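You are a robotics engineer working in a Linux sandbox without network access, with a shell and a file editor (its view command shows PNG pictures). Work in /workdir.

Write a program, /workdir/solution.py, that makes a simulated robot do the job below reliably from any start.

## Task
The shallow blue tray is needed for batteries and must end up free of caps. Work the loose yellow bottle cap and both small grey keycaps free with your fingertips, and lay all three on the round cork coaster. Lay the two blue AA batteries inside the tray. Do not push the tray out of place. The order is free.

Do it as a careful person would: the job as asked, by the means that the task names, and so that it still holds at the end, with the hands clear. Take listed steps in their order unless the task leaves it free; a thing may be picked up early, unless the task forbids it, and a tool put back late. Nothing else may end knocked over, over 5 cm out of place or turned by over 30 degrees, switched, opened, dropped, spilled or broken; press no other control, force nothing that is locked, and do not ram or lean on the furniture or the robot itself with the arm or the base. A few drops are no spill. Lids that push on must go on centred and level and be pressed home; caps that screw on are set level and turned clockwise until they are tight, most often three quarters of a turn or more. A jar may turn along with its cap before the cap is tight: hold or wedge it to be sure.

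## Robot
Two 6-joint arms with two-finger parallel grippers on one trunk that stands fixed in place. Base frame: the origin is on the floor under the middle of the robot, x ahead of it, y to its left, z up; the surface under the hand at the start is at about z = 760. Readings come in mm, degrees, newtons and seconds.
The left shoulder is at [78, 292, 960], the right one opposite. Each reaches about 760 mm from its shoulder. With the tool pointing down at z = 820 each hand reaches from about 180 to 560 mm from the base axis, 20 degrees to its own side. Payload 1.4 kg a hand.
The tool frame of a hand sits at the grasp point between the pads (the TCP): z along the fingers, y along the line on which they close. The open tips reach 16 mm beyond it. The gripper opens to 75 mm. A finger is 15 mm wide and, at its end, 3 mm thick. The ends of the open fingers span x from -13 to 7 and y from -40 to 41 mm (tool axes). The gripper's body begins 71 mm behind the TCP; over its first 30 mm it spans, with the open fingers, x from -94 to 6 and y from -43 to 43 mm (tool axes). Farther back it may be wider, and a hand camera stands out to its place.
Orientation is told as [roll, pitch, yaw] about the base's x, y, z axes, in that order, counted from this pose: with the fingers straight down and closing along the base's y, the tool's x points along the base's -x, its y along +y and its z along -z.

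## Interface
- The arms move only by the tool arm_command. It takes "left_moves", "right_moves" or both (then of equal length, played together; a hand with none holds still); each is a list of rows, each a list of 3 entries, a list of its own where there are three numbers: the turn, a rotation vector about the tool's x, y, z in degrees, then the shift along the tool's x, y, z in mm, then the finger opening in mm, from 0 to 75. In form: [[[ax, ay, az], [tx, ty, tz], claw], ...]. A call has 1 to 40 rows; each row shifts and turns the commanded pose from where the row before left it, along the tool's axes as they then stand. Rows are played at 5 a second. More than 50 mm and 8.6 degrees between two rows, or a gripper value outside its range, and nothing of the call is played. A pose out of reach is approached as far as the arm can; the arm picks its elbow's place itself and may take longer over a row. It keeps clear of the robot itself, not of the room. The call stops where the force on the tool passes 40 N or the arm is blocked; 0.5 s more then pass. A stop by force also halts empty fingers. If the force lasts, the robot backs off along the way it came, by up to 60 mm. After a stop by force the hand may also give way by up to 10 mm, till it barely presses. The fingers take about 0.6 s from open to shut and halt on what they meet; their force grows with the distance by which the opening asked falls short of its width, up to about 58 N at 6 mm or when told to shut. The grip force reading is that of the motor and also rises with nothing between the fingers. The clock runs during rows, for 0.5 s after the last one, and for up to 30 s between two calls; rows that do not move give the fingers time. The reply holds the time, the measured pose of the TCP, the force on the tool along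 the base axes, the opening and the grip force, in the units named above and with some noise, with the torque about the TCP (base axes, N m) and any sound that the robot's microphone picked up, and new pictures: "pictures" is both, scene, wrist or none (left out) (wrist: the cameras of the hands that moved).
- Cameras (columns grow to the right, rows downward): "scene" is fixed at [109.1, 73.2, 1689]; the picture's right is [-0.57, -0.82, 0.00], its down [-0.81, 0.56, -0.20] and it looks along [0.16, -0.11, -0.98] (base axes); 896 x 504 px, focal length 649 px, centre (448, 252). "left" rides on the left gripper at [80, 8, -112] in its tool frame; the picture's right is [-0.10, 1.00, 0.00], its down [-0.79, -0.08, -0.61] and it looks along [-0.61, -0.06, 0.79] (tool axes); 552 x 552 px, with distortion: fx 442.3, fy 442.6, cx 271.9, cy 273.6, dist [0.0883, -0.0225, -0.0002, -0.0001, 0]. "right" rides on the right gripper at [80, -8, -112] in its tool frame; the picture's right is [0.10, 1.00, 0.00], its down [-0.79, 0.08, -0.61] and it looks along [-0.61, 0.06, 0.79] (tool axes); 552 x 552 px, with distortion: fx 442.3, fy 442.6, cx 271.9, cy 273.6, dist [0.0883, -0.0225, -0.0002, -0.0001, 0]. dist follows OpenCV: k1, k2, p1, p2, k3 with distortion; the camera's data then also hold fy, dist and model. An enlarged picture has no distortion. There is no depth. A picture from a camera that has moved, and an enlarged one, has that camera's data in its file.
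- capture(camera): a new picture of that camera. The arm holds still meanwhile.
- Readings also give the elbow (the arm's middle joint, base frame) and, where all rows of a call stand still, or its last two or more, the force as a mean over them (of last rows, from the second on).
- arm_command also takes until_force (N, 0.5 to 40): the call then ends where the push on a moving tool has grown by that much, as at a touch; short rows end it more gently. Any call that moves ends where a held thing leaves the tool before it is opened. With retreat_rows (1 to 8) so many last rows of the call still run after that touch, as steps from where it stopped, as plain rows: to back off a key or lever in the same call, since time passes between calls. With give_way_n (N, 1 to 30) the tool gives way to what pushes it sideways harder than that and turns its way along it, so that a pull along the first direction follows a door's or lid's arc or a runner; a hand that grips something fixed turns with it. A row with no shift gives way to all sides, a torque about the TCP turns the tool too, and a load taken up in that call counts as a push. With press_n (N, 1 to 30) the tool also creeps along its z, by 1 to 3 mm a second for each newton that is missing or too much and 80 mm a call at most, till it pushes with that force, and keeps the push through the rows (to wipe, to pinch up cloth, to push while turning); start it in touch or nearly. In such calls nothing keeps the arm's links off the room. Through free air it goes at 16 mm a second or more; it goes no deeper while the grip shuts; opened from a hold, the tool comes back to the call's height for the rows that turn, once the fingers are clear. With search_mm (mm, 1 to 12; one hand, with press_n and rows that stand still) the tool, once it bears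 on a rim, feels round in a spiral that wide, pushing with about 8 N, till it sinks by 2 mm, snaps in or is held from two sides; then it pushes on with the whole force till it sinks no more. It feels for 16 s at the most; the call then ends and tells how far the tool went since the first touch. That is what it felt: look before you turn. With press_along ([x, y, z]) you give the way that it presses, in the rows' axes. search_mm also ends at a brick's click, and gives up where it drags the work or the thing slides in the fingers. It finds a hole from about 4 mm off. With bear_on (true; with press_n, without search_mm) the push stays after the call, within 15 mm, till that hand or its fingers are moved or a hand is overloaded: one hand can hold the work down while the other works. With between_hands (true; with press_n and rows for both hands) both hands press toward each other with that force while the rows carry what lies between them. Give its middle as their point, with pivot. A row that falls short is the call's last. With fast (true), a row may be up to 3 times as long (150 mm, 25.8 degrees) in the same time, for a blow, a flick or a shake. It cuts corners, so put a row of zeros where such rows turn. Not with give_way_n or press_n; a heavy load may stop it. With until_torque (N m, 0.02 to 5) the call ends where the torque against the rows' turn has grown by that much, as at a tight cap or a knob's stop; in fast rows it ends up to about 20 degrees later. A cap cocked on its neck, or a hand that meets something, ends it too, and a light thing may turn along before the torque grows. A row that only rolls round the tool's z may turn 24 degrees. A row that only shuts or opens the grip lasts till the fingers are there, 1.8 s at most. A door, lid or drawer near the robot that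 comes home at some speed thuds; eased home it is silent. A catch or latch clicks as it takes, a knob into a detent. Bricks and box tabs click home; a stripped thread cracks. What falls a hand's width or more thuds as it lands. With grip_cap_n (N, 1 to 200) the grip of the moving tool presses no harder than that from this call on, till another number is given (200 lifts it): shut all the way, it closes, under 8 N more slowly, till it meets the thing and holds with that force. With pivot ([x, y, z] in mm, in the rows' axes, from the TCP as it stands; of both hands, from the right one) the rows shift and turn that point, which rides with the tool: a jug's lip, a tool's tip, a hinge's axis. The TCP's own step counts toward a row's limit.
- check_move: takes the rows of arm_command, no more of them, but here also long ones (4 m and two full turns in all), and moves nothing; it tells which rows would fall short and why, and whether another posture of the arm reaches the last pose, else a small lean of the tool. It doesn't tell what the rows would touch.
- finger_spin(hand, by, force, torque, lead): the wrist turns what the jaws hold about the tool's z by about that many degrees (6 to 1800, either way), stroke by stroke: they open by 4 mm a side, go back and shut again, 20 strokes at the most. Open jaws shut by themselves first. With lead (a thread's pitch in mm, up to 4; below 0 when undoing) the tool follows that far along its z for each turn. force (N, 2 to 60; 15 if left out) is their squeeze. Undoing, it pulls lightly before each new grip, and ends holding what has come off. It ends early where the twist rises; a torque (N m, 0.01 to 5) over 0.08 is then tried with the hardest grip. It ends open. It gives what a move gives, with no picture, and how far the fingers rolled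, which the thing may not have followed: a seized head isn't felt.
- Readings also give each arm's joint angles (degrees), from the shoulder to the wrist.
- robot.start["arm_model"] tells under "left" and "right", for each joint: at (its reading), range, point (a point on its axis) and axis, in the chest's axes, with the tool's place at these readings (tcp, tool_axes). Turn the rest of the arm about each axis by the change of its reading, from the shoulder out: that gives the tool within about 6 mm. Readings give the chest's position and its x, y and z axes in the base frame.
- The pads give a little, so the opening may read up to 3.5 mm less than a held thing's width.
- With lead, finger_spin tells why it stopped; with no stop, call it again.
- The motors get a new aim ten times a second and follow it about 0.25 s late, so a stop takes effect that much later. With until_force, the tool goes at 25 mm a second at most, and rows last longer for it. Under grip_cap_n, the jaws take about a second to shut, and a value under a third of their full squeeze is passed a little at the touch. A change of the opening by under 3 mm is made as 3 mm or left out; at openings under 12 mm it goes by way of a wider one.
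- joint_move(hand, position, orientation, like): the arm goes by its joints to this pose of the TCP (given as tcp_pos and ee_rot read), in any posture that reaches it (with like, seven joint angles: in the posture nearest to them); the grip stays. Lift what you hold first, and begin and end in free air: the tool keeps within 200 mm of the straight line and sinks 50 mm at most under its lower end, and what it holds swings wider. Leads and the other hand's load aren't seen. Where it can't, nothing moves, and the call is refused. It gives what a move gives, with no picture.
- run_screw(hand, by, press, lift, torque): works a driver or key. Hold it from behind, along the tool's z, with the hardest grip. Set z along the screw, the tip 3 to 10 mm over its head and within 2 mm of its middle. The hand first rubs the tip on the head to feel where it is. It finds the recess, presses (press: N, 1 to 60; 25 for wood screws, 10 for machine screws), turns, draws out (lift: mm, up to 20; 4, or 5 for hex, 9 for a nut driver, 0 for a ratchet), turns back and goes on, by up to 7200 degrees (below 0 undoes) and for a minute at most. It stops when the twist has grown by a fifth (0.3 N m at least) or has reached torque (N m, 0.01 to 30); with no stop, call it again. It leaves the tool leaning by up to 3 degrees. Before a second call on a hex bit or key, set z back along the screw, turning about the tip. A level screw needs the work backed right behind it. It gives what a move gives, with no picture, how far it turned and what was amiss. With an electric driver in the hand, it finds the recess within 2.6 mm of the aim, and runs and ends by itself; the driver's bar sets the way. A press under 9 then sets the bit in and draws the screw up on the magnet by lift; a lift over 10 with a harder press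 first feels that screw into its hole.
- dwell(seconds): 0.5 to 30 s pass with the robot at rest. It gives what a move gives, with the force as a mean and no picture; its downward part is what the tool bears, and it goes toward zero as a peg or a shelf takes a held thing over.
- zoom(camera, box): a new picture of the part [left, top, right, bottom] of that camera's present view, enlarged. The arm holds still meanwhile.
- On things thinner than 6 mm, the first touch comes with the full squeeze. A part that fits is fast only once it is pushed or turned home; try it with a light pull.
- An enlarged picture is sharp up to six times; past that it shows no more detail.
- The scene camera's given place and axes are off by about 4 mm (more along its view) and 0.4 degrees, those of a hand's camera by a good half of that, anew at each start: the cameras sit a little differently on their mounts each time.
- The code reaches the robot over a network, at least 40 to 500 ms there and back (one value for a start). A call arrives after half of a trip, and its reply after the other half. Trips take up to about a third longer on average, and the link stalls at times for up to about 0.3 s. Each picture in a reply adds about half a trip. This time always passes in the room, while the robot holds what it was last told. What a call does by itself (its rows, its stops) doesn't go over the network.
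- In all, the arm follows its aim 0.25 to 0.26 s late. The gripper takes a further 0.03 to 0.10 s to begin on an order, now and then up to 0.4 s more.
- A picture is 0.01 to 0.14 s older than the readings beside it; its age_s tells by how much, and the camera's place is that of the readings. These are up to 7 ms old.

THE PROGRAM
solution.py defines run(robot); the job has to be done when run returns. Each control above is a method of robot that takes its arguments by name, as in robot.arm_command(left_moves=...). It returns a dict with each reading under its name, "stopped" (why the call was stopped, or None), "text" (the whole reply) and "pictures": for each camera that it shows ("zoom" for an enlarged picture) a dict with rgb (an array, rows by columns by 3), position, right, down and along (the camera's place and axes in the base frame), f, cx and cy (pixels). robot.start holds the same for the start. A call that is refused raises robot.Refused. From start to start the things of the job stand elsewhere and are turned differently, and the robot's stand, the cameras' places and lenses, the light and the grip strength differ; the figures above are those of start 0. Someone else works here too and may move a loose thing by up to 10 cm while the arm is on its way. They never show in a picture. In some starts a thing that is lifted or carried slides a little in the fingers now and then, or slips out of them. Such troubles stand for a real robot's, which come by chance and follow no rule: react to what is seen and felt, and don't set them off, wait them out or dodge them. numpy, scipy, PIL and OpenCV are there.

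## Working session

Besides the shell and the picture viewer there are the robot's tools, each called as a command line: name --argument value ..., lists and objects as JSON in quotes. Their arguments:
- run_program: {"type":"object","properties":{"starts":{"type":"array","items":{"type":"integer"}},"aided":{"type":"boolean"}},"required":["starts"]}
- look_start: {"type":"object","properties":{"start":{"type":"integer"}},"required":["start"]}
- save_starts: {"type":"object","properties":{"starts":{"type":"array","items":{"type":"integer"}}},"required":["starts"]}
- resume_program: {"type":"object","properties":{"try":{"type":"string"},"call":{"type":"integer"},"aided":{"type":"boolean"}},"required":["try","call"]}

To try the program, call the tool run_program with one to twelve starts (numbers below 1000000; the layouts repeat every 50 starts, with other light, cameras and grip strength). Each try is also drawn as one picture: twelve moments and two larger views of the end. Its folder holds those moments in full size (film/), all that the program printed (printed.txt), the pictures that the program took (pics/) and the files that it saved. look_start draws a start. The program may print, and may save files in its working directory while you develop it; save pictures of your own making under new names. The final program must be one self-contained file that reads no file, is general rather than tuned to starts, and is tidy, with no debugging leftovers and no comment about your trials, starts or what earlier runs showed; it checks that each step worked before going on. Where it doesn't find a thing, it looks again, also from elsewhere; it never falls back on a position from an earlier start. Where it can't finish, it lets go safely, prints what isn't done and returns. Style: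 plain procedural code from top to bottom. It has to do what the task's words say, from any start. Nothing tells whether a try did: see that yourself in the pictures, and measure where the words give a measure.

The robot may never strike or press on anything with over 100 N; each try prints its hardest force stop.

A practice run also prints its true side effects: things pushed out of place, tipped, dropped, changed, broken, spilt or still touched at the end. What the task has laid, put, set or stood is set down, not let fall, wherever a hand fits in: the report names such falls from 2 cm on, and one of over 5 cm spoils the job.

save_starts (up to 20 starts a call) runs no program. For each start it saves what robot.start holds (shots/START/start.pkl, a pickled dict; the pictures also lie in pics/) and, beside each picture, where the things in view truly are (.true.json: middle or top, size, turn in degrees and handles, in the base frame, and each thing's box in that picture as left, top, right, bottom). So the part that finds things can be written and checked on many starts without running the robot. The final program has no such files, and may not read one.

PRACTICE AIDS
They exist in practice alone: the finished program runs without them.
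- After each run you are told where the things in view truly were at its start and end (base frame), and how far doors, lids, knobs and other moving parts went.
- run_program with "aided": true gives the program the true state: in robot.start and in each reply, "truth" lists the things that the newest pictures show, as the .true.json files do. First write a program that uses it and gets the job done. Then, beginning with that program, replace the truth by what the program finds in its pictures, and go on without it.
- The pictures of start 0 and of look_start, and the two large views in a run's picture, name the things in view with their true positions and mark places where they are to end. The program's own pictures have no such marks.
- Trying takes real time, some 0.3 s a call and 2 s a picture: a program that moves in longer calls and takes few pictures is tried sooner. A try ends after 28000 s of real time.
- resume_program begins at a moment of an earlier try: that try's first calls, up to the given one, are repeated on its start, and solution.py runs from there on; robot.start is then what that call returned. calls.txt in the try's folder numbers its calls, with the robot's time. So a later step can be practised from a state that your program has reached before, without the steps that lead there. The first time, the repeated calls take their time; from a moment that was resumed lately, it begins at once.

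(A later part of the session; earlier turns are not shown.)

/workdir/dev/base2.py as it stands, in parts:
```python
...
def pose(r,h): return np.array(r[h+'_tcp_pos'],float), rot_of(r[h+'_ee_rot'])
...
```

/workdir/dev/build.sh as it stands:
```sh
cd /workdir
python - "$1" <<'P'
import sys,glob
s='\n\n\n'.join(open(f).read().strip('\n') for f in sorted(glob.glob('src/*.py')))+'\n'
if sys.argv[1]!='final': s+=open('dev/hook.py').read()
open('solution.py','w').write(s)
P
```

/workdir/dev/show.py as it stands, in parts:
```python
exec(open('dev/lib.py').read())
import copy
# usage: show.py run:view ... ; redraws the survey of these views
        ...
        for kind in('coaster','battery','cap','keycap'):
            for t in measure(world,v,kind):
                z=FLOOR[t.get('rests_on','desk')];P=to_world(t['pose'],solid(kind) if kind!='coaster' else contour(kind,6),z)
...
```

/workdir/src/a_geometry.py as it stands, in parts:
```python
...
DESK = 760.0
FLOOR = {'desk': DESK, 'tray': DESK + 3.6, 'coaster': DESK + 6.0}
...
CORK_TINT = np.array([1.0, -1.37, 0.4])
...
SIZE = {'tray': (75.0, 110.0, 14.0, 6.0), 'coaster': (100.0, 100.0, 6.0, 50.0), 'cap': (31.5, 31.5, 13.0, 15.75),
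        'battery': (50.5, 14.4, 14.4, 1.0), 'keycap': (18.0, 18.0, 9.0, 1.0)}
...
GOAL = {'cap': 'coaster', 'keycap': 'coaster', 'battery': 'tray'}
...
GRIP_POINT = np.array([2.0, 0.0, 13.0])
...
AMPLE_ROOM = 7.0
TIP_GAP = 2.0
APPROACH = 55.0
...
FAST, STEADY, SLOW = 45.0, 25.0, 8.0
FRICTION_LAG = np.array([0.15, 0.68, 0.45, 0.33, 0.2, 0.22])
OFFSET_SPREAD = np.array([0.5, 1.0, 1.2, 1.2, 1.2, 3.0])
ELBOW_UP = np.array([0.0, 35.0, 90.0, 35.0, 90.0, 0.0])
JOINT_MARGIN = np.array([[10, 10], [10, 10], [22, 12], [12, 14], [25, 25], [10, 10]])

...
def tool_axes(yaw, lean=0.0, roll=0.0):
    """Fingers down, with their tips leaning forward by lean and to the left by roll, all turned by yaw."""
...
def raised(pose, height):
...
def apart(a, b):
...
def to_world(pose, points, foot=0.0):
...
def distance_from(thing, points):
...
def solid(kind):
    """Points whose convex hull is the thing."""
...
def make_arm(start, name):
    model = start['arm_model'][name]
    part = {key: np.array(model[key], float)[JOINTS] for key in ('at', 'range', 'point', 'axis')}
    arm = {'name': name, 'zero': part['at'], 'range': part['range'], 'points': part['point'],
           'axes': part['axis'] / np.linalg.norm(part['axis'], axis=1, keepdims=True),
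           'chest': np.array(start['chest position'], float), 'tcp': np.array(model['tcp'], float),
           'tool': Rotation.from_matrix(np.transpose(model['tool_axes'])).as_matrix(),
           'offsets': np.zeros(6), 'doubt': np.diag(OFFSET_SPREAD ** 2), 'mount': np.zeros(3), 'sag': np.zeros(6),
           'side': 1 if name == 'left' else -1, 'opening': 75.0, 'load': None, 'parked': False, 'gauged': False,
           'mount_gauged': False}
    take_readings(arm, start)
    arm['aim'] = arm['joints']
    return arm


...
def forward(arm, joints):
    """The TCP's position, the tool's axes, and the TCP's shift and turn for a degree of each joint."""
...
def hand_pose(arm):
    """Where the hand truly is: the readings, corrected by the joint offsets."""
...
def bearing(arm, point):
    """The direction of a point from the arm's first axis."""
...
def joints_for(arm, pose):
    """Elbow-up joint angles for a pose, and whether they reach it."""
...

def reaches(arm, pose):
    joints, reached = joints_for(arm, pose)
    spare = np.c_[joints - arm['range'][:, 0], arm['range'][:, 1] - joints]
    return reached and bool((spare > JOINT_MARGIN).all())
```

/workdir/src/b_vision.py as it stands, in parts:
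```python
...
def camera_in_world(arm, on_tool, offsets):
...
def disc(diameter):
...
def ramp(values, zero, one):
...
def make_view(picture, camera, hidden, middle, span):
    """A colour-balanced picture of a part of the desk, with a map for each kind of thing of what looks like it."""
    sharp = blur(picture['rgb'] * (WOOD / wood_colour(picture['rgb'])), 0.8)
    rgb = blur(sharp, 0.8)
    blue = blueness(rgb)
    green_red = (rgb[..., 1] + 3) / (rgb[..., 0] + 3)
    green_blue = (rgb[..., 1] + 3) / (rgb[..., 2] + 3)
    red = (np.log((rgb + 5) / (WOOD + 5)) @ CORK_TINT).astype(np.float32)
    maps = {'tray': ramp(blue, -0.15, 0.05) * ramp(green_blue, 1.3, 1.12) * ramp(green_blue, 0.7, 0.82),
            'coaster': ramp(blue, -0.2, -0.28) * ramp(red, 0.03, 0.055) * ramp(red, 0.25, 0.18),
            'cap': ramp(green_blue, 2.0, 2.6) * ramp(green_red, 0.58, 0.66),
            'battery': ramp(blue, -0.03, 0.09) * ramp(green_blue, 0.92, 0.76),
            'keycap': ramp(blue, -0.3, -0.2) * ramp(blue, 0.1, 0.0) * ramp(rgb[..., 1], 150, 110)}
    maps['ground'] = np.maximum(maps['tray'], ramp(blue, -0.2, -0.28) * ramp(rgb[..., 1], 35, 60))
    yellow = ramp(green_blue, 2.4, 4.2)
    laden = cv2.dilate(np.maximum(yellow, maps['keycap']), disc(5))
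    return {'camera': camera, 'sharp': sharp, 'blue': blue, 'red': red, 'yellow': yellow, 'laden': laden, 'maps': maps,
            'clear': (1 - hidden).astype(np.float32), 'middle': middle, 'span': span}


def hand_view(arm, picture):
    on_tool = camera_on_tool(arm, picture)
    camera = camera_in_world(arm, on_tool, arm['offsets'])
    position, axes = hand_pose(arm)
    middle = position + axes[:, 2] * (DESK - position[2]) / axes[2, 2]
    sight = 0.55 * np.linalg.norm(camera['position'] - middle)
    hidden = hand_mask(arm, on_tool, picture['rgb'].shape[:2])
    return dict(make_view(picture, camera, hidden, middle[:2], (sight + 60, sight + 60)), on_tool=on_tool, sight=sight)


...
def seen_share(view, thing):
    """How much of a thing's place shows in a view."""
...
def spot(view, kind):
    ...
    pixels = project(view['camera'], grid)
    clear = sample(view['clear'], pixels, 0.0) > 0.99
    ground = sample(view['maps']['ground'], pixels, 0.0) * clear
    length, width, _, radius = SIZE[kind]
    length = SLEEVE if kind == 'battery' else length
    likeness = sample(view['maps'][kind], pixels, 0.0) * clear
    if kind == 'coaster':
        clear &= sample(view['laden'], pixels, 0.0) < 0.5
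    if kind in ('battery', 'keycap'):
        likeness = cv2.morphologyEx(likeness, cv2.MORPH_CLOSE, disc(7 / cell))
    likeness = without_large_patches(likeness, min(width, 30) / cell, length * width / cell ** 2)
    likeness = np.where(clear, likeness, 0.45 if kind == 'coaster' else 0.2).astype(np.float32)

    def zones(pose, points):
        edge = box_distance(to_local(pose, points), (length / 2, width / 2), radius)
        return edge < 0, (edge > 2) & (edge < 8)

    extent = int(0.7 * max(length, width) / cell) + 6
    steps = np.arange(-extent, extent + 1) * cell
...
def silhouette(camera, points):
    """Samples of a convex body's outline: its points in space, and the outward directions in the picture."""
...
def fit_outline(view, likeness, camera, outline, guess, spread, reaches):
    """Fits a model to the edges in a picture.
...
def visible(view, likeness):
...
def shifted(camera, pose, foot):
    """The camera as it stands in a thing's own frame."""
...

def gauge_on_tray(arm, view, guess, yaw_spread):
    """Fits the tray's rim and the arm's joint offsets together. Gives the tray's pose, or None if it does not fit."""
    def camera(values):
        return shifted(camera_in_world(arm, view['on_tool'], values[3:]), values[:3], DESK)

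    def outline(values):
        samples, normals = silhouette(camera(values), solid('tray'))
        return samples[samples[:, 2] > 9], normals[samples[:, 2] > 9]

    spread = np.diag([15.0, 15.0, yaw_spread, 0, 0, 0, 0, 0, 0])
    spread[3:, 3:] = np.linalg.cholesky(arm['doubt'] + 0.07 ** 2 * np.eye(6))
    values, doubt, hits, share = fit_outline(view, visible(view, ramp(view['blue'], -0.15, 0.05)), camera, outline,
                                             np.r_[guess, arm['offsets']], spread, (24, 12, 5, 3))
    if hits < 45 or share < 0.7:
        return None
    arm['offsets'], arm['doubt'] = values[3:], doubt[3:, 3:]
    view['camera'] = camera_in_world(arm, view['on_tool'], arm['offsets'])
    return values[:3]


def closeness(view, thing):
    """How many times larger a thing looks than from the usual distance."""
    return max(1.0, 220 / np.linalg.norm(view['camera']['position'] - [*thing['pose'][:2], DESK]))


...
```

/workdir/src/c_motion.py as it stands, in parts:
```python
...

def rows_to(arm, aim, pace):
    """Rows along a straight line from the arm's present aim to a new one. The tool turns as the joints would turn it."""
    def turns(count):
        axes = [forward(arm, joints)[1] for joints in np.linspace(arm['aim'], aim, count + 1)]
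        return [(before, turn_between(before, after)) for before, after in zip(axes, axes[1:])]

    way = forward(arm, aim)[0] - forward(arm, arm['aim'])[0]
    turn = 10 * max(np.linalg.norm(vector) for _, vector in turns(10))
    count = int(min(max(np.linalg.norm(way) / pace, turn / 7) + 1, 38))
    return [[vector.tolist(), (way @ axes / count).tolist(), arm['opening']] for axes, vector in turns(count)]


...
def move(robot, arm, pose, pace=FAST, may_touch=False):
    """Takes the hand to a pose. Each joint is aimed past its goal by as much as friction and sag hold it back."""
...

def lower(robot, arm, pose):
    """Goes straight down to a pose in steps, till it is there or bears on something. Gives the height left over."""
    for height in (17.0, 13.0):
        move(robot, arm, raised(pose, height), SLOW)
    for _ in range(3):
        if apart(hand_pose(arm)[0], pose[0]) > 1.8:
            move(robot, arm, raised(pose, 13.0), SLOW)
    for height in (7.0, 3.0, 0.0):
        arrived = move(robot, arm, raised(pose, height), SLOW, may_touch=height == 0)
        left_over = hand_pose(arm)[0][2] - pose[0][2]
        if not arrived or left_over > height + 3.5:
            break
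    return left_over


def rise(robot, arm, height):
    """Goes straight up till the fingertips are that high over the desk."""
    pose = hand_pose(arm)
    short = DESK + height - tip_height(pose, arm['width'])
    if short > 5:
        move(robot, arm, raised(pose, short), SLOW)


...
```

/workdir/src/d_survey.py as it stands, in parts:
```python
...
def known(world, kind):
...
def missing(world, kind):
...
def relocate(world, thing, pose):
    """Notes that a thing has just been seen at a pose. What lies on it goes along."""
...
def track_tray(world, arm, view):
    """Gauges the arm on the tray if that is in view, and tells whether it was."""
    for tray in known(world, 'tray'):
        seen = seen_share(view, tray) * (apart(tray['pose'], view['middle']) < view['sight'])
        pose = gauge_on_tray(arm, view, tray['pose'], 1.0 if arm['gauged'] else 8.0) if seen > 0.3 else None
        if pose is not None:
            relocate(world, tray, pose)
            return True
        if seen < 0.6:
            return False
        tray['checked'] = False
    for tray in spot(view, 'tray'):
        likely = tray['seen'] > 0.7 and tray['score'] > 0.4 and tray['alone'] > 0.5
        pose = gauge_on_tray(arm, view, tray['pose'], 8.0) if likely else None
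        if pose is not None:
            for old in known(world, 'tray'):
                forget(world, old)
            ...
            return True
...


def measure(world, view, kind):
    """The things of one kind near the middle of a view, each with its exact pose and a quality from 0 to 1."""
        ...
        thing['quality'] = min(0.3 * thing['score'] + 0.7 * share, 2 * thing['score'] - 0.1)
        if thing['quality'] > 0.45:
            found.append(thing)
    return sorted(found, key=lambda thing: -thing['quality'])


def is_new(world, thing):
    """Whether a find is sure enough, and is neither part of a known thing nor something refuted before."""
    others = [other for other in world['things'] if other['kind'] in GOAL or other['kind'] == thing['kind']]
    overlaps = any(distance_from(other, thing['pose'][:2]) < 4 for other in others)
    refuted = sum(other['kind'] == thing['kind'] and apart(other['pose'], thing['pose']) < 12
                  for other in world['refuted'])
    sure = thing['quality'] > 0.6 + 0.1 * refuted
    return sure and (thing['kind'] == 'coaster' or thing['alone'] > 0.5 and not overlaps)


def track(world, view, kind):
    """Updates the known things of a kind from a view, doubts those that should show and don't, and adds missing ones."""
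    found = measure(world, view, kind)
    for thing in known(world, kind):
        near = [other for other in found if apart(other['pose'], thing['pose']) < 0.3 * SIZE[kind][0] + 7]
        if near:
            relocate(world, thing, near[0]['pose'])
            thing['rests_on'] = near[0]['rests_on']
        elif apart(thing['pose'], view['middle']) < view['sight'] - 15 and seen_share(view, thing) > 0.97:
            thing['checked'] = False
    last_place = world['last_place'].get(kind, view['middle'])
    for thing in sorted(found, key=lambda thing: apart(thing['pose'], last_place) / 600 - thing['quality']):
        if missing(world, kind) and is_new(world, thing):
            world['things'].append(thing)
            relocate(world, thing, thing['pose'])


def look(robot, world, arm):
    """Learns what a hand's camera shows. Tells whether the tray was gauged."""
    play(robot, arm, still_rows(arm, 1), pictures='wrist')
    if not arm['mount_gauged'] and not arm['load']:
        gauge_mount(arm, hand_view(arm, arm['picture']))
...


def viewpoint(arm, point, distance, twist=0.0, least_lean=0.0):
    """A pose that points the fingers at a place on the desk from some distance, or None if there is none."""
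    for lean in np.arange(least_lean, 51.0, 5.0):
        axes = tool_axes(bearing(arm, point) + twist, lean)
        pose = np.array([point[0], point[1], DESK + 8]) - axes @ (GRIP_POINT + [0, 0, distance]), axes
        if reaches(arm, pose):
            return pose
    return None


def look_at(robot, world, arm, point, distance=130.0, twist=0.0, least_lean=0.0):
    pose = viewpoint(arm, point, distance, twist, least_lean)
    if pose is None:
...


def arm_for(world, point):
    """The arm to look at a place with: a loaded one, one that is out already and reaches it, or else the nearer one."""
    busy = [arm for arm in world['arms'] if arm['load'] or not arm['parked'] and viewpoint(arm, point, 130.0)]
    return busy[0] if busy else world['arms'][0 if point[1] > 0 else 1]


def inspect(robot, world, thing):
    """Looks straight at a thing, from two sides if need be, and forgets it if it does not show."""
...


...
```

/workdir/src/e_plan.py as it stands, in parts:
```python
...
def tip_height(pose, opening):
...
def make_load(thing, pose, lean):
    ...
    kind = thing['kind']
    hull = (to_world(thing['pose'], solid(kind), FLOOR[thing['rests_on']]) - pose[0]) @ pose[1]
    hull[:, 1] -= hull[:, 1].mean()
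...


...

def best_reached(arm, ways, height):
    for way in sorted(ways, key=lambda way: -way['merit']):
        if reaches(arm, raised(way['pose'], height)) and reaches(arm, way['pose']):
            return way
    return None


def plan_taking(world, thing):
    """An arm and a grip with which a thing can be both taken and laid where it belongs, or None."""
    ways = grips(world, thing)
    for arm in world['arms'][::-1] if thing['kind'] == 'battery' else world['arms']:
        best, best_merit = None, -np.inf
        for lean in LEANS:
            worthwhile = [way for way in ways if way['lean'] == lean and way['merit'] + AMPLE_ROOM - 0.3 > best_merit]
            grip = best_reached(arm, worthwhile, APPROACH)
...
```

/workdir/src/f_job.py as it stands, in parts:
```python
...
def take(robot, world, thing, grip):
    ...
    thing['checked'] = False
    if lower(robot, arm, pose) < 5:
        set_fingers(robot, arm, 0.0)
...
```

```bash
cd /workdir && python - <<'E'
def edit(p,*pairs):
    s=open(p).read()
    for a,b in pairs:
        if isinstance(a,tuple): a=s[s.index(a[0]):s.index(a[1]) if a[1] else None]
        assert a in s,a
        s=s.replace(a,b)
    open(p,'w').write(s)
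open('dev/edit.py','w').write('''def edit(p,*pairs):
    p='/workdir/src/'+p;s=open(p).read()
    for a,b in pairs:
        if isinstance(a,tuple): a=s[s.index(a[0]):s.index(a[1]) if a[1] else None]
        assert a in s,a
        s=s.replace(a,b)
    open(p,'w').write(s)
''')
edit('src/a_geometry.py',
("TIP_GAP = 2.0","TIP_GAP = 3.2"),
("OFFSET_SPREAD = np.array([0.5, 1.0, 1.2, 1.2, 1.2, 3.0])","OFFSET_SPREAD = np.array([1.0, 1.5, 2.0, 2.5, 1.5, 3.0])\nTCP_SPREAD = 7.0"),
("[10, 10], [22, 12]","[10, 10], [27, 12]"),
("""'offsets': np.zeros(6), 'doubt': np.diag(OFFSET_SPREAD ** 2), 'mount'""","""'offsets': np.zeros(6), 'mount'"""),
("""    arm['aim'] = arm['joints']
    return arm""","""    shift = forward(arm, ELBOW_UP)[2][:3] / TCP_SPREAD
    arm['doubt'] = np.linalg.inv(np.diag(OFFSET_SPREAD ** -2) + shift.T @ shift)
    arm['aim'] = arm['joints']
    return arm"""),
("ELBOW_UP = np.array([0.0, 35.0, 90.0, 35.0, 90.0, 0.0])","ELBOW_UP = np.array([0.0, 45.0, 80.0, 35.0, 90.0, 0.0])"),
(("def reaches(",None),'''def strain(arm, pose):
    """What it costs to take a pose: a stretched arm moves coarsely, and a pose out of reach costs without end."""
    joints, reached = joints_for(arm, pose)
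    joints = joints - arm['offsets']
    spare = np.c_[joints - arm['range'][:, 0], arm['range'][:, 1] - joints]
    return 0.1 * max(0.0, 55 - joints[2]) if reached and (spare > JOINT_MARGIN).all() else np.inf
'''))
edit('src/b_vision.py',
("""@ CORK_TINT).astype(np.float32)
""","""@ CORK_TINT).astype(np.float32)
    red -= np.median(np.r_[red[(blue < -0.25) & (rgb[..., 1] > 50)], 0])
"""),
("""    return dict(make_view(picture, camera, hidden, middle[:2], (sight + 60, sight + 60)), on_tool=on_tool, sight=sight)""",
"""    view = make_view(picture, camera, hidden, middle[:2], (sight + 60, sight + 60))
    view['maps']['battery'] *= 1 - 0.8 * view['maps']['tray']
    return dict(view, on_tool=on_tool, sight=sight)"""),
("""    if kind in ('battery', 'keycap'):
        likeness = cv2.morphologyEx(likeness, cv2.MORPH_CLOSE, disc(7 / cell))
""","""    holes = {'battery': 7, 'keycap': 7, 'tray': 36}.get(kind, 0)
    likeness = cv2.morphologyEx(likeness, cv2.MORPH_CLOSE, disc(holes / cell))
"""),
(("def gauge_on_tray","def closeness"),'''def gauge_on_tray(arm, view, guesses, yaw_spread):
    """Fits the tray's rim and the arm's joint offsets together. Gives the tray's pose, or None if no guess fits."""
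    def camera(values):
        return shifted(camera_in_world(arm, view['on_tool'], values[3:]), values[:3], DESK)

    def outline(values):
        samples, normals = silhouette(camera(values), solid('tray'))
        return samples[samples[:, 2] > 9], normals[samples[:, 2] > 9]

    def surprise(fit):
        return np.linalg.norm(np.linalg.solve(spread[3:, 3:], fit[0][3:] - arm['offsets']))

    spread = np.diag([15.0, 15.0, yaw_spread, 0, 0, 0, 0, 0, 0])
    spread[3:, 3:] = np.linalg.cholesky(arm['doubt'] + 0.07 ** 2 * np.eye(6))
    likeness = visible(view, ramp(view['blue'], -0.15, 0.05))
    fits = [fit_outline(view, likeness, camera, outline, np.r_[guess, arm['offsets']], spread, (24, 12, 5, 3))
            for guess in guesses]
    fits = [fit for fit in fits if fit[2] >= 45 and fit[3] >= 0.7 and surprise(fit) < 7]
    if not fits:
        return None
    values, doubt, _, _ = min(fits, key=surprise)
    arm['offsets'], arm['doubt'] = values[3:], doubt[3:, 3:]
    view['camera'] = camera_in_world(arm, view['on_tool'], arm['offsets'])
    return values[:3]


'''))
edit('src/c_motion.py',
(("def lower(","def rise("),'''def lower(robot, arm, pose, deeper=()):
    """Goes straight down to a pose in steps, and on by the deeper ones, till the hand bears on something.

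    Gives the height that is left over.
    """
    for height in (17.0, 13.0):
        move(robot, arm, raised(pose, height), SLOW)
    for _ in range(3):
        if apart(hand_pose(arm)[0], pose[0]) > 1.8:
            move(robot, arm, raised(pose, 13.0), SLOW)
    for height in (7.0, 3.0, 0.0, *deeper):
        arrived = move(robot, arm, raised(pose, height), SLOW, may_touch=height <= 0)
        left_over = hand_pose(arm)[0][2] - pose[0][2]
        if not arrived or left_over > height + (4.0 if height >= 0 else 2.0):
            break
    return left_over


'''))
edit('src/d_survey.py',
("gauge_on_tray(arm, view, tray['pose'], 1.0 if arm['gauged'] else 8.0) if seen > 0.3 else None","gauge_on_tray(arm, view, [tray['pose']], 1.5) if seen > 0.3 and arm['gauged'] else None"),
("gauge_on_tray(arm, view, tray['pose'], 8.0) if likely","gauge_on_tray(arm, view, [tray['pose'], tray['pose'] + [0, 0, 90]], 8.0) if likely"),
(("def is_new","def look("),'''def is_new(world, thing):
    """Whether a find is sure enough, and is neither part of a known thing nor something refuted before."""
    kind = thing['kind']
    overlaps = any(distance_from(other, thing['pose'][:2]) < 4 for other in world['things'] if other['kind'] in GOAL)
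    refuted = any(other['kind'] == kind and apart(other['pose'], thing['pose']) < 12 for other in world['refuted'])
    stray = kind == 'keycap' and thing['rests_on'] == 'desk'
    sure = thing['quality'] > 0.6 + 0.08 * (refuted + stray)
    return sure and (kind == 'coaster' or thing['alone'] > (0.8 if stray else 0.5) and not overlaps)


def track(world, view, kind):
    """Updates the known things of a kind from a view, doubts those that should show and don't, and adds missing ones."""
    found = measure(world, view, kind)
    pairs = sorted(product(known(world, kind), found), key=lambda pair: apart(pair[0]['pose'], pair[1]['pose']))
    for thing, find in pairs:
        near = apart(thing['pose'], find['pose']) < (40 if find['quality'] > 0.72 or kind == 'coaster' else 10)
        if near and not thing['just_seen'] and not find.get('matched'):
            relocate(world, thing, find['pose'])
            thing['rests_on'], find['matched'] = find['rests_on'], True
    for thing in known(world, kind):
        in_sight = apart(thing['pose'], view['middle']) < view['sight'] - 15 and seen_share(view, thing) > 0.97
        if in_sight and not thing['just_seen']:
            thing['checked'] = False
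    last_place = world['last_place'].get(kind, view['middle'])
    for find in sorted(found, key=lambda find: apart(find['pose'], last_place) / 600 - find['quality']):
        if missing(world, kind) and not find.get('matched') and is_new(world, find):
            world['things'].append(find)
            relocate(world, find, find['pose'])


'''),
(("def viewpoint","def look_at"),'''def viewpoint(arm, point, distance, twist=0.0, least_lean=0.0):
    """A pose that points the fingers at a place on the desk from some distance, or None if there is none."""
    ways = []
    for lean in np.arange(least_lean, 46.0, 5.0):
        axes = tool_axes(bearing(arm, point) + twist, lean)
        position = np.array([point[0], point[1], DESK + 8]) - axes @ (GRIP_POINT + [0, 0, distance])
        ways.append({'pose': (position, axes), 'merit': -0.1 * lean})
    best = best_reached(arm, ways, 0.0)
    return best and best['pose']


'''),
(("def arm_for","def inspect"),'''def arm_for(world, point):
    """The arm to look at a place with: a loaded one, else the one on its side, or near the middle the one that is out."""
    busy = [arm for arm in world['arms'] if arm['load'] or not arm['parked'] and point[1] * arm['side'] > -90]
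    return busy[0] if busy else world['arms'][0 if point[1] > 0 else 1]


'''))
edit('src/e_plan.py',
(("def best_reached","def plan_taking"),""),
("""    hull = (to_world(thing['pose'], solid(kind), FLOOR[thing['rests_on']]) - pose[0]) @ pose[1]""",
"""    foot = min(FLOOR[thing['rests_on']], tip_height(pose, SIZE[kind][1]) - 1.5)
    hull = (to_world(thing['pose'], solid(kind), foot) - pose[0]) @ pose[1]"""))
edit('src/c_motion.py',
("def rows_to(",'''def best_reached(arm, ways, height):
    """The way with the most merit, once its strain is taken off; it has to be in reach from a height above, too."""
    best = None
    for way in sorted(ways, key=lambda way: -way['merit']):
        least = best['merit'] + 0.1 if best else -np.inf
        if way['merit'] <= least:
            break
        merit = way['merit'] - strain(arm, way['pose'])
        if merit > least and strain(arm, raised(way['pose'], height)) < np.inf:
            best = dict(way, merit=merit)
    return best


def rows_to('''))
edit('src/f_job.py',
("    if lower(robot, arm, pose) < 5:","    if lower(robot, arm, pose, (-3.0, -6.0, -9.0) if thing['rests_on'] == 'desk' else ()) < 5:"))
E
sed -n '/^def track_tray/,/^def measure/p' src/d_survey.py; cat dev/t10.py
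```

```text
def track_tray(world, arm, view):
    """Gauges the arm on the tray if that is in view, and tells whether it was."""
    for tray in known(world, 'tray'):
        seen = seen_share(view, tray) * (apart(tray['pose'], view['middle']) < view['sight'])
        pose = gauge_on_tray(arm, view, [tray['pose']], 1.5) if seen > 0.3 and arm['gauged'] else None
        if pose is not None:
            relocate(world, tray, pose)
            return True
        if seen < 0.6:
            return False
        tray['checked'] = False
    for tray in spot(view, 'tray'):
        likely = tray['seen'] > 0.7 and tray['score'] > 0.4 and tray['alone'] > 0.5
        pose = gauge_on_tray(arm, view, [tray['pose'], tray['pose'] + [0, 0, 90]], 8.0) if likely else None
        if pose is not None:
            for old in known(world, 'tray'):
                forget(world, old)
            world['things'].append(tray)
            relocate(world, tray, pose)
            return True
    return False


def measure(world, view, kind):
exec(open('dev/lib.py').read())
# offline feasibility of the planners on the saved layouts
for i in map(int,sys.argv[1:]):
    s=shot(i);world={'arms':[make_arm(s,n) for n in('left','right')],'things':[],'refuted':[],'last_place':{}}
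    for t in truth(i):
        k=NAME[t['name']];th={'kind':k,'pose':np.r_[t['centre'][:2],t['yaw']]}
        if k in GOAL: th['rests_on']='desk' if k=='battery' else 'tray'
        world['things'].append(th)
    line=f"{i} tray {known(world,'tray')[0]['pose'][:2]}";t0=time.time()
    for _ in range(6):
        th,g=next_task(world)
        if th is None:break
        load=make_load(th,g['pose'],g['lean']);forget(world,th);p=plan_laying(world,g['arm'],load)['pose']
        c=p[0]+p[1]@load['hull'].mean(0);yaw=np.degrees(np.arctan2(-p[1][0,1],p[1][1,1]))
        world['things'].append({'kind':th['kind'],'pose':np.r_[c[:2],yaw],'rests_on':GOAL[th['kind']]})
        roll=lambda R:np.degrees(np.arcsin(R[2,1]))
        line+=f" | {th['kind'][:3]} {g['arm']['name'][0]} y{wrapped(g['yaw']):.0f} l{g['lean']} r{roll(g['pose'][1]):.0f} m{g['merit']:.1f}>y{yaw:.0f} r{roll(p[1]):.0f}"
    print(line,unfinished(world) or '',f'{time.time()-t0:.0f}s',flush=True)
```

```bash
cd /workdir && export OMP_NUM_THREADS=1 OPENBLAS_NUM_THREADS=1; python - <<'E'
exec(open('dev/edit.py').read())
edit('d_survey.py',("""        if thing['quality'] > 0.45:
            found.append(thing)
    return sorted(found, key=lambda thing: -thing['quality'])""","""        if thing['quality'] > 0.45:
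            found.append(thing)
    found.sort(key=lambda thing: -thing['quality'])
    return [thing for k, thing in enumerate(found) if all(distance_from(other, thing['pose']) > 3 for other in found[:k])]"""))
s=open('dev/t10.py').read()
s=s.replace("        if k in GOAL: th['rests_on']='desk' if k=='battery' else 'tray'","        th['rests_on']='tray' if k in('cap','keycap') else 'desk'")
s=s.replace(s[s.index('        line+=f" |'):s.index("    print(line")],"""        line+=f" | {th['kind'][:1]}{g['arm']['name'][0]} l{g['lean']} m{g['merit']:.1f} e{joints_for(g['arm'],g['pose'])[0][2]:.0f}>{joints_for(g['arm'],p)[0][2]:.0f}"
""")
open('dev/t10.py','w').write(s)
E
(python dev/t10.py $(seq 0 19) > dev/o1.txt & python dev/t10.py $(seq 20 39) > dev/o2.txt; wait); cat dev/o1.txt dev/o2.txt | cut -c1-170 | awk 'NR<=10 || /not|r l[0-9]* m-|kr|cr|bl/'
```

```text
0 tray [450.   0.] | cl l12 m5.4 e52>122 | kl l12 m3.7 e65>115 | kl l5 m3.9 e64>117 | br l5 m5.8 e107>55 | br l12 m5.6 e130>54  3s
1 tray [450.  50.] | cl l5 m5.8 e59>122 | kl l5 m3.9 e64>111 | kl l5 m3.9 e76>117 | br l12 m5.6 e115>52 | br l26 m5.2 e105>61  5s
2 tray [400. -50.] | cl l12 m5.5 e54>128 | kl l5 m3.9 e56>125 | kl l5 m3.9 e68>119 | br l5 m5.8 e108>87 | br l5 m5.8 e105>77  3s
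3 tray [400.   0.] | cl l5 m5.8 e62>102 | kl l5 m3.9 e72>105 | kl l5 m3.9 e82>112 | br l5 m5.8 e114>76 | br l5 m5.8 e147>62  3s
4 tray [500.   0.] | cl l26 m4.7 e50>129 | kl l19 m3.5 e56>109 | kl l12 m3.7 e55>108 | br l19 m5.4 e118>61 | br l26 m5.2 e92>61  7s
5 tray [500. -50.] | cl l40 m4.8 e57>142 | kl l26 m3.1 e54>116 | kl l19 m3.2 e53>115 | br l12 m5.6 e79>61 | br l19 m5.4 e108>63  7s
6 tray [450. -50.] | cl l26 m5.2 e58>136 | kl l19 m3.5 e62>127 | kl l12 m3.7 e61>113 | br l5 m5.8 e114>69 | br l5 m5.8 e124>57  4s
7 tray [500.   0.] | cl l26 m4.7 e50>124 | kl l19 m3.5 e56>115 | kl l12 m3.7 e55>112 | br l19 m5.4 e86>61 | br l26 m5.2 e130>61  8s
8 tray [400.   0.] | cl l5 m5.8 e62>127 | kl l5 m3.9 e72>133 | kl l5 m3.9 e82>138 | br l5 m5.8 e111>76 | br l5 m5.8 e133>62  3s
9 tray [400.  50.] | cl l5 m5.8 e78>125 | kl l5 m3.9 e83>114 | kl l5 m3.9 e93>121 | br l5 m5.8 e98>60 | br l12 m5.6 e106>55  3s
```

```bash
cd /workdir && bash dev/build.sh dev && cat > dev/sm.py <<'E'
import sys,glob,re,pickle,numpy as np
for run in [r for a in sys.argv[1:] for r in sorted(glob.glob('/workdir/runs/'+a))]:
    o=[];v=0
    for l in open(run+'/dev.txt'):
        if l.startswith(' V'): v=int(l.split()[0][1:])
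        elif l.startswith('> take'): p=l.split();o.append(f"| {p[2][:3]}{p[3][0]}{p[7]}")
        elif l.startswith('< take False'): o.append(f'X@{v}')
        elif l.startswith('< lay False'): o.append(f'LAYX@{v}')
        elif l.startswith('  fingers'): p=l.split();o.append(('g' if p[1]=='0.0' else 'r')+f"{p[3] if p[1]=='0.0' else ''}/{p[-1]}")
        elif l.startswith('> inspect'): o.append('i')
        elif l.startswith('> leads'): o.append('L'+l.split()[2][:3])
        elif '!!' in l: o.append(f'STOP@{v}({l.split("):")[-1][:40].strip()})')
        elif 'Traceback' in l: o.append('CRASH')
        elif l.startswith('   sound'): o.append('SOUND')
    last={};mv=[]
    for k,l in enumerate([l for l in pickle.load(open(run+'/log.pkl','rb')) if l[0]=='view']):
        for t in l[3] or []:
            if t['name'] in('battery tray','coaster') and 'centre' in t:
                c=np.array([*t['centre'][:2],t['yaw']]);n=t['name'][:3]
                if n in last:
                    d=c-last[n];d[2]=(d[2]+90)%180-90
                    if np.abs(d).max()>1: mv.append(f"{n}@{k}{d.astype(int).tolist()}")
                last[n]=c
    print(run.split('/')[-1],f'V{v}',*o,'MOVED',*mv)
E
```

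```text
(no output)
```

run_program --starts '[1,2,4,5]' --aided true

```text
start 1: the program ran to its end; ended at 322 s after 171 calls; force stops 0; side effects: none; picture: runs/011_start1/film.png
truly, at the start (base frame, mm): lid middle [450.0, 25.0, 770.0], turned 180.0 degrees; coaster middle [323.0, 137.0, 763.0], turned -58.0 degrees; spare w keycap middle [465.0, 78.0, 768.0], turned 180.0 degrees; spare a keycap middle [435.0, 78.0, 768.0], turned 180.0 degrees; alkaline battery middle [387.0, -193.0, 767.0], turned 97.0 degrees; battery tray top [450.0, 50.0, 763.0], turned 180.0 degrees; alkaline battery middle [383.0, -40.0, 767.0], turned -87.0 degrees; battery tray middle [450.0, 50.0, 767.0], turned 180.0 degrees; teal memory stick middle [564.0, -60.0, 764.0], turned -108.0 degrees; remote dim key middle [582.0, -188.0, 771.0], slid to -0.0 (shut 0.0, open 2.0); light strip remote middle [590.0, -155.0, 765.0], turned 180.0 degrees; remote colour key middle [595.0, -157.0, 771.0], slid to -0.0 (shut 0.0, open 2.0); orange memory stick middle [572.0, -23.0, 764.0], turned -76.0 degrees; remote power key middle [607.0, -127.0, 771.0], slid to -0.0 (shut 0.0, open 2.0); mobile phone middle [615.0, 87.0, 764.0], turned -156.0 degrees
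truly, at the end (base frame, mm): lid middle [334.0, 116.0, 772.0], turned -121.0 degrees; coaster middle [323.0, 137.0, 763.0], turned -58.0 degrees; spare w keycap middle [311.0, 156.0, 770.0], turned 148.0 degrees; spare a keycap middle [334.0, 157.0, 770.0], turned -92.0 degrees; alkaline battery middle [448.0, 71.0, 771.0], turned 179.0 degrees; battery tray top [450.0, 50.0, 763.0], turned -180.0 degrees; alkaline battery middle [448.0, 19.0, 771.0], turned -30.0 degrees; battery tray middle [450.0, 50.0, 767.0], turned -180.0 degrees; remote dim key middle [582.0, -188.0, 771.0], slid to -0.0 (shut 0.0, open 2.0); light strip remote middle [590.0, -155.0, 765.0], turned 180.0 degrees; remote colour key middle [595.0, -157.0, 771.0], slid to -0.0 (shut 0.0, open 2.0); spare drive middle [609.0, -443.0, 763.0], turned 22.0 degrees
truly, parts that move: remote dim key slides from 0 (shut) to 2 (open) mm: -0 at the start, -0 to -0 on the way, -0 at the end; remote colour key slides from 0 (shut) to 2 (open) mm: -0 at the start, -0 to -0 on the way, -0 at the end; remote power key slides from 0 (shut) to 2 (open) mm: -0 at the start, -0 to -0 on the way, -0 at the end
Done.

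start 2: the program ran to its end; ended at 331 s after 197 calls; force stops 0; side effects: none; picture: runs/011_start2/film.png
truly, at the start (base frame, mm): lid middle [400.0, -75.0, 770.0], turned 180.0 degrees; coaster middle [313.0, 164.0, 763.0], turned 86.0 degrees; spare w keycap middle [415.0, -22.0, 768.0], turned 180.0 degrees; spare a keycap middle [385.0, -22.0, 768.0], turned 180.0 degrees; alkaline battery middle [402.0, -301.0, 767.0], turned 14.0 degrees; battery tray top [400.0, -50.0, 763.0], turned 180.0 degrees; alkaline battery middle [375.0, -133.0, 767.0], turned 175.0 degrees; battery tray middle [400.0, -50.0, 767.0], turned 180.0 degrees; teal memory stick middle [514.0, -160.0, 764.0], turned -108.0 degrees; orange memory stick middle [522.0, -123.0, 764.0], turned -76.0 degrees; mobile phone middle [565.0, -13.0, 764.0], turned -156.0 degrees; light strip remote middle [540.0, -255.0, 765.0], turned 180.0 degrees; remote colour key middle [545.0, -257.0, 771.0], slid to -0.0 (shut 0.0, open 2.0); remote power key middle [557.0, -226.0, 771.0], slid to -0.0 (shut 0.0, open 2.0); microfibre cloth middle [643.0, 295.0, 763.0], its own corners [[749.0, 430.0, 763.0], [511.0, 401.0, 763.0], [536.0, 160.0, 764.0], [779.0, 188.0, 764.0]], 100% lying open; sponge middle [700.0, -45.0, 776.0]
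truly, at the end (base frame, mm): lid middle [323.0, 149.0, 772.0], turned -119.0 degrees; coaster middle [313.0, 164.0, 763.0], turned 86.0 degrees; spare w keycap middle [300.0, 185.0, 770.0], turned 136.0 degrees; spare a keycap middle [326.0, 184.0, 770.0], turned -164.0 degrees; alkaline battery middle [402.0, -26.0, 771.0], turned 0.0 degrees; battery tray top [400.0, -49.0, 763.0], turned 180.0 degrees; alkaline battery middle [400.0, -73.0, 771.0], turned 180.0 degrees; remote dim key middle [532.0, -288.0, 771.0], slid to -0.0 (shut 0.0, open 2.0); light strip remote middle [540.0, -255.0, 765.0], turned 180.0 degrees; battery tray middle [400.0, -49.0, 767.0], turned 180.0 degrees; remote colour key middle [545.0, -257.0, 771.0], slid to -0.0 (shut 0.0, open 2.0); teal memory stick middle [514.0, -160.0, 764.0], turned -108.0 degrees; remote power key middle [557.0, -226.0, 771.0], slid to -0.0 (shut 0.0, open 2.0); orange memory stick middle [522.0, -123.0, 764.0], turned -76.0 degrees
truly, parts that move: remote colour key slides from 0 (shut) to 2 (open) mm: -0 at the start, -0 to -0 on the way, -0 at the end; remote power key slides from 0 (shut) to 2 (open) mm: -0 at the start, -0 to -0 on the way, -0 at the end; remote dim key slides from 0 (shut) to 2 (open) mm: -0 at the start, -0 to -0 on the way, -0 at the end
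Done.

start 4: the program ran to its end; ended at 684 s after 343 calls; force stops 0; side effects: none; picture: runs/011_start4/film.png
truly, at the start (base frame, mm): lid middle [500.0, -25.0, 770.0], turned -180.0 degrees; coaster middle [432.0, 241.0, 763.0], turned 157.0 degrees; spare w keycap middle [515.0, 28.0, 768.0], turned -180.0 degrees; spare a keycap middle [485.0, 28.0, 768.0], turned -180.0 degrees; alkaline battery middle [384.0, -148.0, 767.0], turned -23.0 degrees; battery tray top [500.0, 0.0, 763.0], turned -180.0 degrees; alkaline battery middle [534.0, -188.0, 767.0], turned -160.0 degrees; battery tray middle [500.0, 0.0, 767.0], turned -180.0 degrees; teal memory stick middle [614.0, -110.0, 764.0], turned -108.0 degrees; remote dim key middle [632.0, -237.0, 771.0], slid to -0.0 (shut 0.0, open 2.0); light strip remote middle [640.0, -205.0, 765.0], turned 180.0 degrees; remote colour key middle [645.0, -207.0, 771.0], slid to -0.0 (shut 0.0, open 2.0); orange memory stick middle [622.0, -72.0, 764.0], turned -76.0 degrees; remote power key middle [657.0, -176.0, 771.0], slid to -0.0 (shut 0.0, open 2.0); mobile phone middle [665.0, 37.0, 764.0], turned -156.0 degrees
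truly, at the end (base frame, mm): lid middle [443.0, 223.0, 772.0], turned -119.0 degrees; coaster middle [432.0, 241.0, 763.0], turned 157.0 degrees; spare w keycap middle [443.0, 264.0, 770.0], turned 112.0 degrees; spare a keycap middle [407.0, 239.0, 770.0], turned 171.0 degrees; alkaline battery middle [384.0, -148.0, 767.0], turned -23.0 degrees; battery tray top [502.0, 0.0, 763.0], turned 180.0 degrees; alkaline battery middle [504.0, -21.0, 771.0], turned -180.0 degrees
truly, parts that move: remote dim key slides from 0 (shut) to 2 (open) mm: -0 at the start, -0 to -0 on the way, -0 at the end; remote colour key slides from 0 (shut) to 2 (open) mm: -0 at the start, -0 to -0 on the way, -0 at the end; remote power key slides from 0 (shut) to 2 (open) mm: -0 at the start, -0 to -0 on the way, -0 at the end
Not done: 1 battery not brought to the tray

start 5: the program ran to its end; ended at 663 s after 332 calls; force stops 0; side effects: none; picture: runs/011_start5/film.png
truly, at the start (base frame, mm): lid middle [500.0, -75.0, 770.0], turned -180.0 degrees; coaster middle [375.0, 79.0, 763.0], turned 74.0 degrees; spare w keycap middle [515.0, -22.0, 768.0], turned -180.0 degrees; spare a keycap middle [485.0, -22.0, 768.0], turned -180.0 degrees; alkaline battery middle [507.0, -207.0, 767.0], turned -165.0 degrees; battery tray top [500.0, -50.0, 763.0], turned -180.0 degrees; alkaline battery middle [448.0, -308.0, 767.0], turned -55.0 degrees; battery tray middle [500.0, -50.0, 767.0], turned -180.0 degrees; remote dim key middle [632.0, -287.0, 771.0], slid to -0.0 (shut 0.0, open 2.0); teal memory stick middle [614.0, -160.0, 764.0], turned -108.0 degrees; light strip remote middle [640.0, -255.0, 765.0], turned 180.0 degrees; remote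 colour key middle [645.0, -257.0, 771.0], slid to -0.0 (shut 0.0, open 2.0); remote power key middle [657.0, -226.0, 771.0], slid to -0.0 (shut 0.0, open 2.0); orange memory stick middle [622.0, -122.0, 764.0], turned -76.0 degrees; mobile phone middle [665.0, -13.0, 764.0], turned -156.0 degrees; wireless charging pad middle [772.0, -200.0, 764.0], turned -180.0 degrees
truly, at the end (base frame, mm): lid middle [383.0, 60.0, 772.0], turned -125.0 degrees; coaster middle [375.0, 79.0, 763.0], turned 74.0 degrees; spare w keycap middle [351.0, 80.0, 770.0], turned 143.0 degrees; spare a keycap middle [389.0, 97.0, 770.0], turned 115.0 degrees; alkaline battery middle [500.0, -67.0, 771.0], turned -179.0 degrees; battery tray top [502.0, -52.0, 763.0], turned -180.0 degrees; alkaline battery middle [448.0, -308.0, 767.0], turned -55.0 degrees; battery tray middle [502.0, -52.0, 767.0], turned -180.0 degrees
truly, parts that move: remote dim key slides from 0 (shut) to 2 (open) mm: -0 at the start, -0 to -0 on the way, -0 at the end; remote colour key slides from 0 (shut) to 2 (open) mm: -0 at the start, -0 to -0 on the way, -0 at the end; remote power key slides from 0 (shut) to 2 (open) mm: -0 at the start, -0 to -0 on the way, -0 at the end
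Not done: 1 battery not brought to the tray
```

```bash
cd /workdir && export OMP_NUM_THREADS=1 OPENBLAS_NUM_THREADS=1; python dev/sm.py '011*' | cut -c1-900; grep -v ' move ' runs/011_start4/dev.txt | awk '/take battery/{f=1} f' | sed 's/cap\[.*key\[[^ ]* //' | cut -c1-130 | sed -n 12,36p
```

```text
011_start1 V38 Ltra Lbat | capl5 g31.1/5.9 r/9.1 i | keyl5 X@16 i | keyl5 g15.6/7.3 r/9.3 i | keyl26 g16.4/5.5 r/8.7 i | batr5 X@28 | batr5 g13.7/-0.2 r/8.8 i | batr19 X@33 | batr19 g13.7/-0.4 r/6.0 i i MOVED
011_start2 V41 Ltra Lcoa Lbat | capl12 g30.9/13.4 r/16.1 i | keyl5 g16.6/5.3 r/7.6 i | keyl5 g16.8/5.3 LAYX@26 r/5.9 i | keyl5 g15.8/8.4 r/12.6 i | batr5 g13.7/-0.8 r/7.0 i | batr5 g13.7/0.1 r/7.8 i i i MOVED
011_start4 V105 Ltra Lcoa Lbat | capl40 X@10 | capl26 g31.0/6.1 r/9.1 i i | keyl19 g16.3/6.4 r/9.8 i | keyl26 g15.1/8.9 r/10.3 i | batr19 g13.7/-0.7 r/5.3 i | batr26 X@33 i | batr26 X@36 i | batr26 X@39 i | batr26 X@42 i | batr26 X@45 i | batr26 X@48 i | batr26 X@51 i | batr26 X@54 i | batr26 X@57 i | batr26 X@60 i | batr26 X@63 i | batr26 X@66 i | batr26 X@69 i | batr26 X@72 i | batr26 X@75 i | batr26 X@78 i | batr26 X@81 i | batr26 X@84 i | batr26 X@87 i | batr26 X@90 i | batr26 X@93 i | batr26 X@96 i | batr26 X@99 i | batr26 X@102 i | batr26 X@105 MOVED bat@13[2, 0, 0]
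011_start5 V102 Ltra Lcoa Lbat | capl40 g30.9/5.7 r/9.4 i i | keyl33 g16.7/5.6 r/9.2 i | keyl26 g15.6/6.9 r/10.0 i | batr12 X@23 | batr12 g13.6/3.0 r/5.5 i | batr19 X@30 i | batr19 X@33 i | batr19 X@36 i | batr19 X@39 i | batr19 X@42 i | batr19 X@45 i | batr19 X@48 i | batr19 X@51 i | batr19 X@54 i | batr19 X@57 i | batr19 X@60 i | batr19 X@63 i | batr19 X@66 i | batr19 X@69 i | batr19 X@72 i | batr19 X@75 i | batr19 X@78 i | batr19 X@81 i | batr19 X@84 i | batr19 X@87 i | batr19 X@90 i | batr19 X@93 i | batr19 X@96 i | batr19 X@99 i | batr19 X@102 MOVED bat@12[2, -1, 0]
 V31 r G tra[509,-3,0]* coa[446,245,0] bat[388,-152,-23] bat[512,-24,-1]*
< inspect None
> take battery right yaw -23 lean 26 open 26.4 merit 5.2
 V32 r - tra[509,-3,0] coa[446,245,0] bat[389,-151,-21]* bat[512,-24,-1]
 V33 r - tra[509,-3,0] coa[446,245,0] bat[389,-151,-21]? bat[512,-24,-1]
< take False
> let_go
< let_go None
> inspect battery
 V34 r - tra[509,-3,0] coa[446,245,0] bat[389,-152,-23]* bat[512,-24,-1]
< inspect None
> take battery right yaw -23 lean 26 open 26.4 merit 5.2
 V35 r - tra[509,-3,0] coa[446,245,0] bat[389,-150,-21]* bat[512,-24,-1]
 V36 r - tra[509,-3,0] coa[446,245,0] bat[389,-150,-21]? bat[512,-24,-1]
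< take False
> let_go
< let_go None
> inspect battery
 V37 r - tra[509,-3,0] coa[446,245,0] bat[389,-152,-23]* bat[512,-24,-1]
< inspect None
> take battery right yaw -23 lean 26 open 26.4 merit 5.2
 V38 r - tra[509,-3,0] coa[446,245,0] bat[389,-150,-21]* bat[512,-24,-1]
 V39 r - tra[509,-3,0] coa[446,245,0] bat[389,-150,-21]? bat[512,-24,-1]
< take False
> let_go
```

```bash
cd /workdir && export OMP_NUM_THREADS=1 OPENBLAS_NUM_THREADS=1; sed -i "s/for t in measure(world,v,kind):/for t in measure(world,v,kind)+[dict(t,quality=0) for t in spot(v,kind) if apart(t['pose'],v['middle'])<40 and kind!='coaster' and ROUGH]:/; s/^import copy/import copy,os;ROUGH=os.environ.get('R')/" dev/show.py; R=1 python dev/show.py 011_start4:32 011_start4:33 011_start5:30 011_start1:16 011_start2:25 011_start2:26 | cut -c1-300; grep -v ' move ' runs/011_start2/dev.txt | awk '/V19/,/V28/' | sed 's/bat\[[^ ]* //g' | cut -c1-150;  awk '/> take cap/,/> take key/' runs/011_start2/dev.txt | cut -c1-100 | sed -n 8,30p
```

```text
011_start4:32 bat[389, -151, -21] q0.68 s0.44 a0.98 v1.00; bat[400, -156, -30] q0.00 s0.44 a0.98 v1.00; key[400, -156, 0] q0.00 s0.26 a0.84 v1.00
011_start4:33 key[411, -159, -25] q0.46 s0.38 a0.74 v1.00; key[399, -154, 0] q0.00 s0.38 a0.74 v1.00
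011_start5:30 
011_start1:16 key[448, 17, -1] q0.90 s0.75 a1.00 v1.00; key[466, 78, 90] q0.86 s0.80 a0.56 v1.00; key[464, 79, 0] q0.00 s0.80 a0.56 v1.00
011_start2:25 coa[302, 163, 0] q0.55 s0.79 a0.60 v0.79; cap[311, 148, 0] q0.61 s0.95 a1.00 v1.00; cap[313, 149, 0] q0.00 s0.95 a1.00 v1.00; key[288, 184, 45] q0.90 s0.71 a1.00 v1.00; key[288, 183, 0] q0.00 s0.71 a1.00 v1.00
011_start2:26 coa[301, 162, 0] q0.60 s0.77 a0.65 v0.74; cap[309, 148, 0] q0.82 s0.87 a0.97 v1.00; cap[311, 147, 0] q0.00 s0.87 a0.97 v1.00; key[287, 183, 45] q0.90 s0.67 a1.00 v1.00; key[287, 182, 0] q0.00 s0.67 a1.00 v1.00
 V19 l - tra[387,-56,-1] coa[302,162,0]* cap[311,147,0]* key[288,184,45]
 V20 l - tra[387,-56,-1] coa[301,162,0]* cap[309,148,0]* key[287,183,46]*
 V21 l - tra[387,-56,-1] coa[301,161,0]* cap[309,149,0]* key[287,183,45]*
 V22 l - tra[387,-56,-1] coa[302,163,0]* cap[311,148,0]* key[288,184,45]*
 V23 l - tra[387,-56,-1] coa[302,162,0]* cap[310,148,0]* key[287,183,46]*
 V24 l - tra[387,-56,-1] coa[301,162,0]* cap[310,149,0]* key[287,184,45]*
 V25 l - tra[387,-56,-1] coa[302,163,0]* cap[311,148,0]* key[288,184,45]*
 V26 l - tra[387,-56,-1] coa[301,162,0]* cap[309,148,0]* key[287,183,45]*
< lay False
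> let_go
  fingers 25.0 -> 24.6 0.0 shift [-0.8  1.   1.3] tips 5.9
< let_go None
> inspect keycap
 V27 l G tra[389,-54,-1]* coa[301,162,0] cap[309,148,0] key[287,183,45] key[375,-28,-1]*
< inspect None
> take keycap left yaw -1 lean 5 open 28.0 merit 4.8
 V28 l G tra[390,-53,-1]* coa[301,162,0] cap[309,148,0] key[287,183,45] key[376,-26,-2]*
  30 t60 move l [390.2 -77.5 800.7] err [-0.8 -1.3  0.3] F [-2.5, 1.1, -0.9] w 44.1
  31 t62 move l [390.2 -77.5 796.7] err [ 0.3  0.  -0.7] F [-1.4, 1.2, 0.6] w 44.1
  32 t63 move l [390.2 -77.5 790.7] err [0.1 1.  0.5] F [2.7, -3.6, 0.8] w 44.1
  33 t64 move l [390.2 -77.5 786.7] err [-1.6  1.2 -4.1] F [2.4, -2.3, -0.1] w 44.1
  34 t65 move l [390.2 -77.5 783.7] err [ 1.6 -3.3  4.2] F [-4.5, 4.7, 0.1] w 44.1
  fingers 0.0 -> 30.9 9.5 shift [ 1.9 -1.7  2.6] tips 13.4
  36 t71 move l [393.7 -82.6 816.5] err [ 2.4 -0.4  3.1] F [0.5, 1.6, -2.5] w 30.9
< take True
> lay
  37 t74 move l [315.6 139.3 819.6] err [-2.1  1.1  0.4] F [2.1, -2.0, -1.4] w 30.9
 V11 l - tra[390,-54,-2] bat[362,-138,-4] key[405,-27,-2] key[375,-26,-2] coa[299,165,0]* bat[388,-3
  39 t76 move l [314.2 142.8 810.6] err [-2.6  2.1 -1.3] F [-0.2, 0.6, 2.1] w 30.9
  40 t78 move l [314.2 142.8 806.6] err [1.1 0.3 0.4] F [-2.2, 1.5, 0.7] w 30.9
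  41 t79 move l [314.2 142.8 800.6] err [ 1.8 -0.1  0.7] F [1.3, 0.0, 2.1] w 30.9
  42 t80 move l [314.2 142.8 796.6] err [-1.   0.5 -0.3] F [-0.1, 1.0, 1.3] w 30.9
  43 t81 move l [314.2 142.8 793.6] err [ 0.5  0.4 -0.8] F [-0.9, -0.1, 2.0] w 30.9
  fingers 38.5 -> 38.9 0.1 shift [ 0.2 -0.5  0.3] tips 16.1
  45 t86 move l [314.9 142.6 812. ] err [ 1.6 -0.8  1.3] F [0.2, 0.5, -2.0] w 38.9
< lay True
> inspect cap
  46 t87 move l [312.4 144.3 901. ] err [-1.3  0.6 -1. ] F [-2.1, 1.3, 0.2] w 74.8
 V12 l - tra[390,-54,-2] bat[362,-138,-4] key[405,-27,-2] key[375,-26,-2] coa[298,162,0]* bat[388,-3
< inspect None
```

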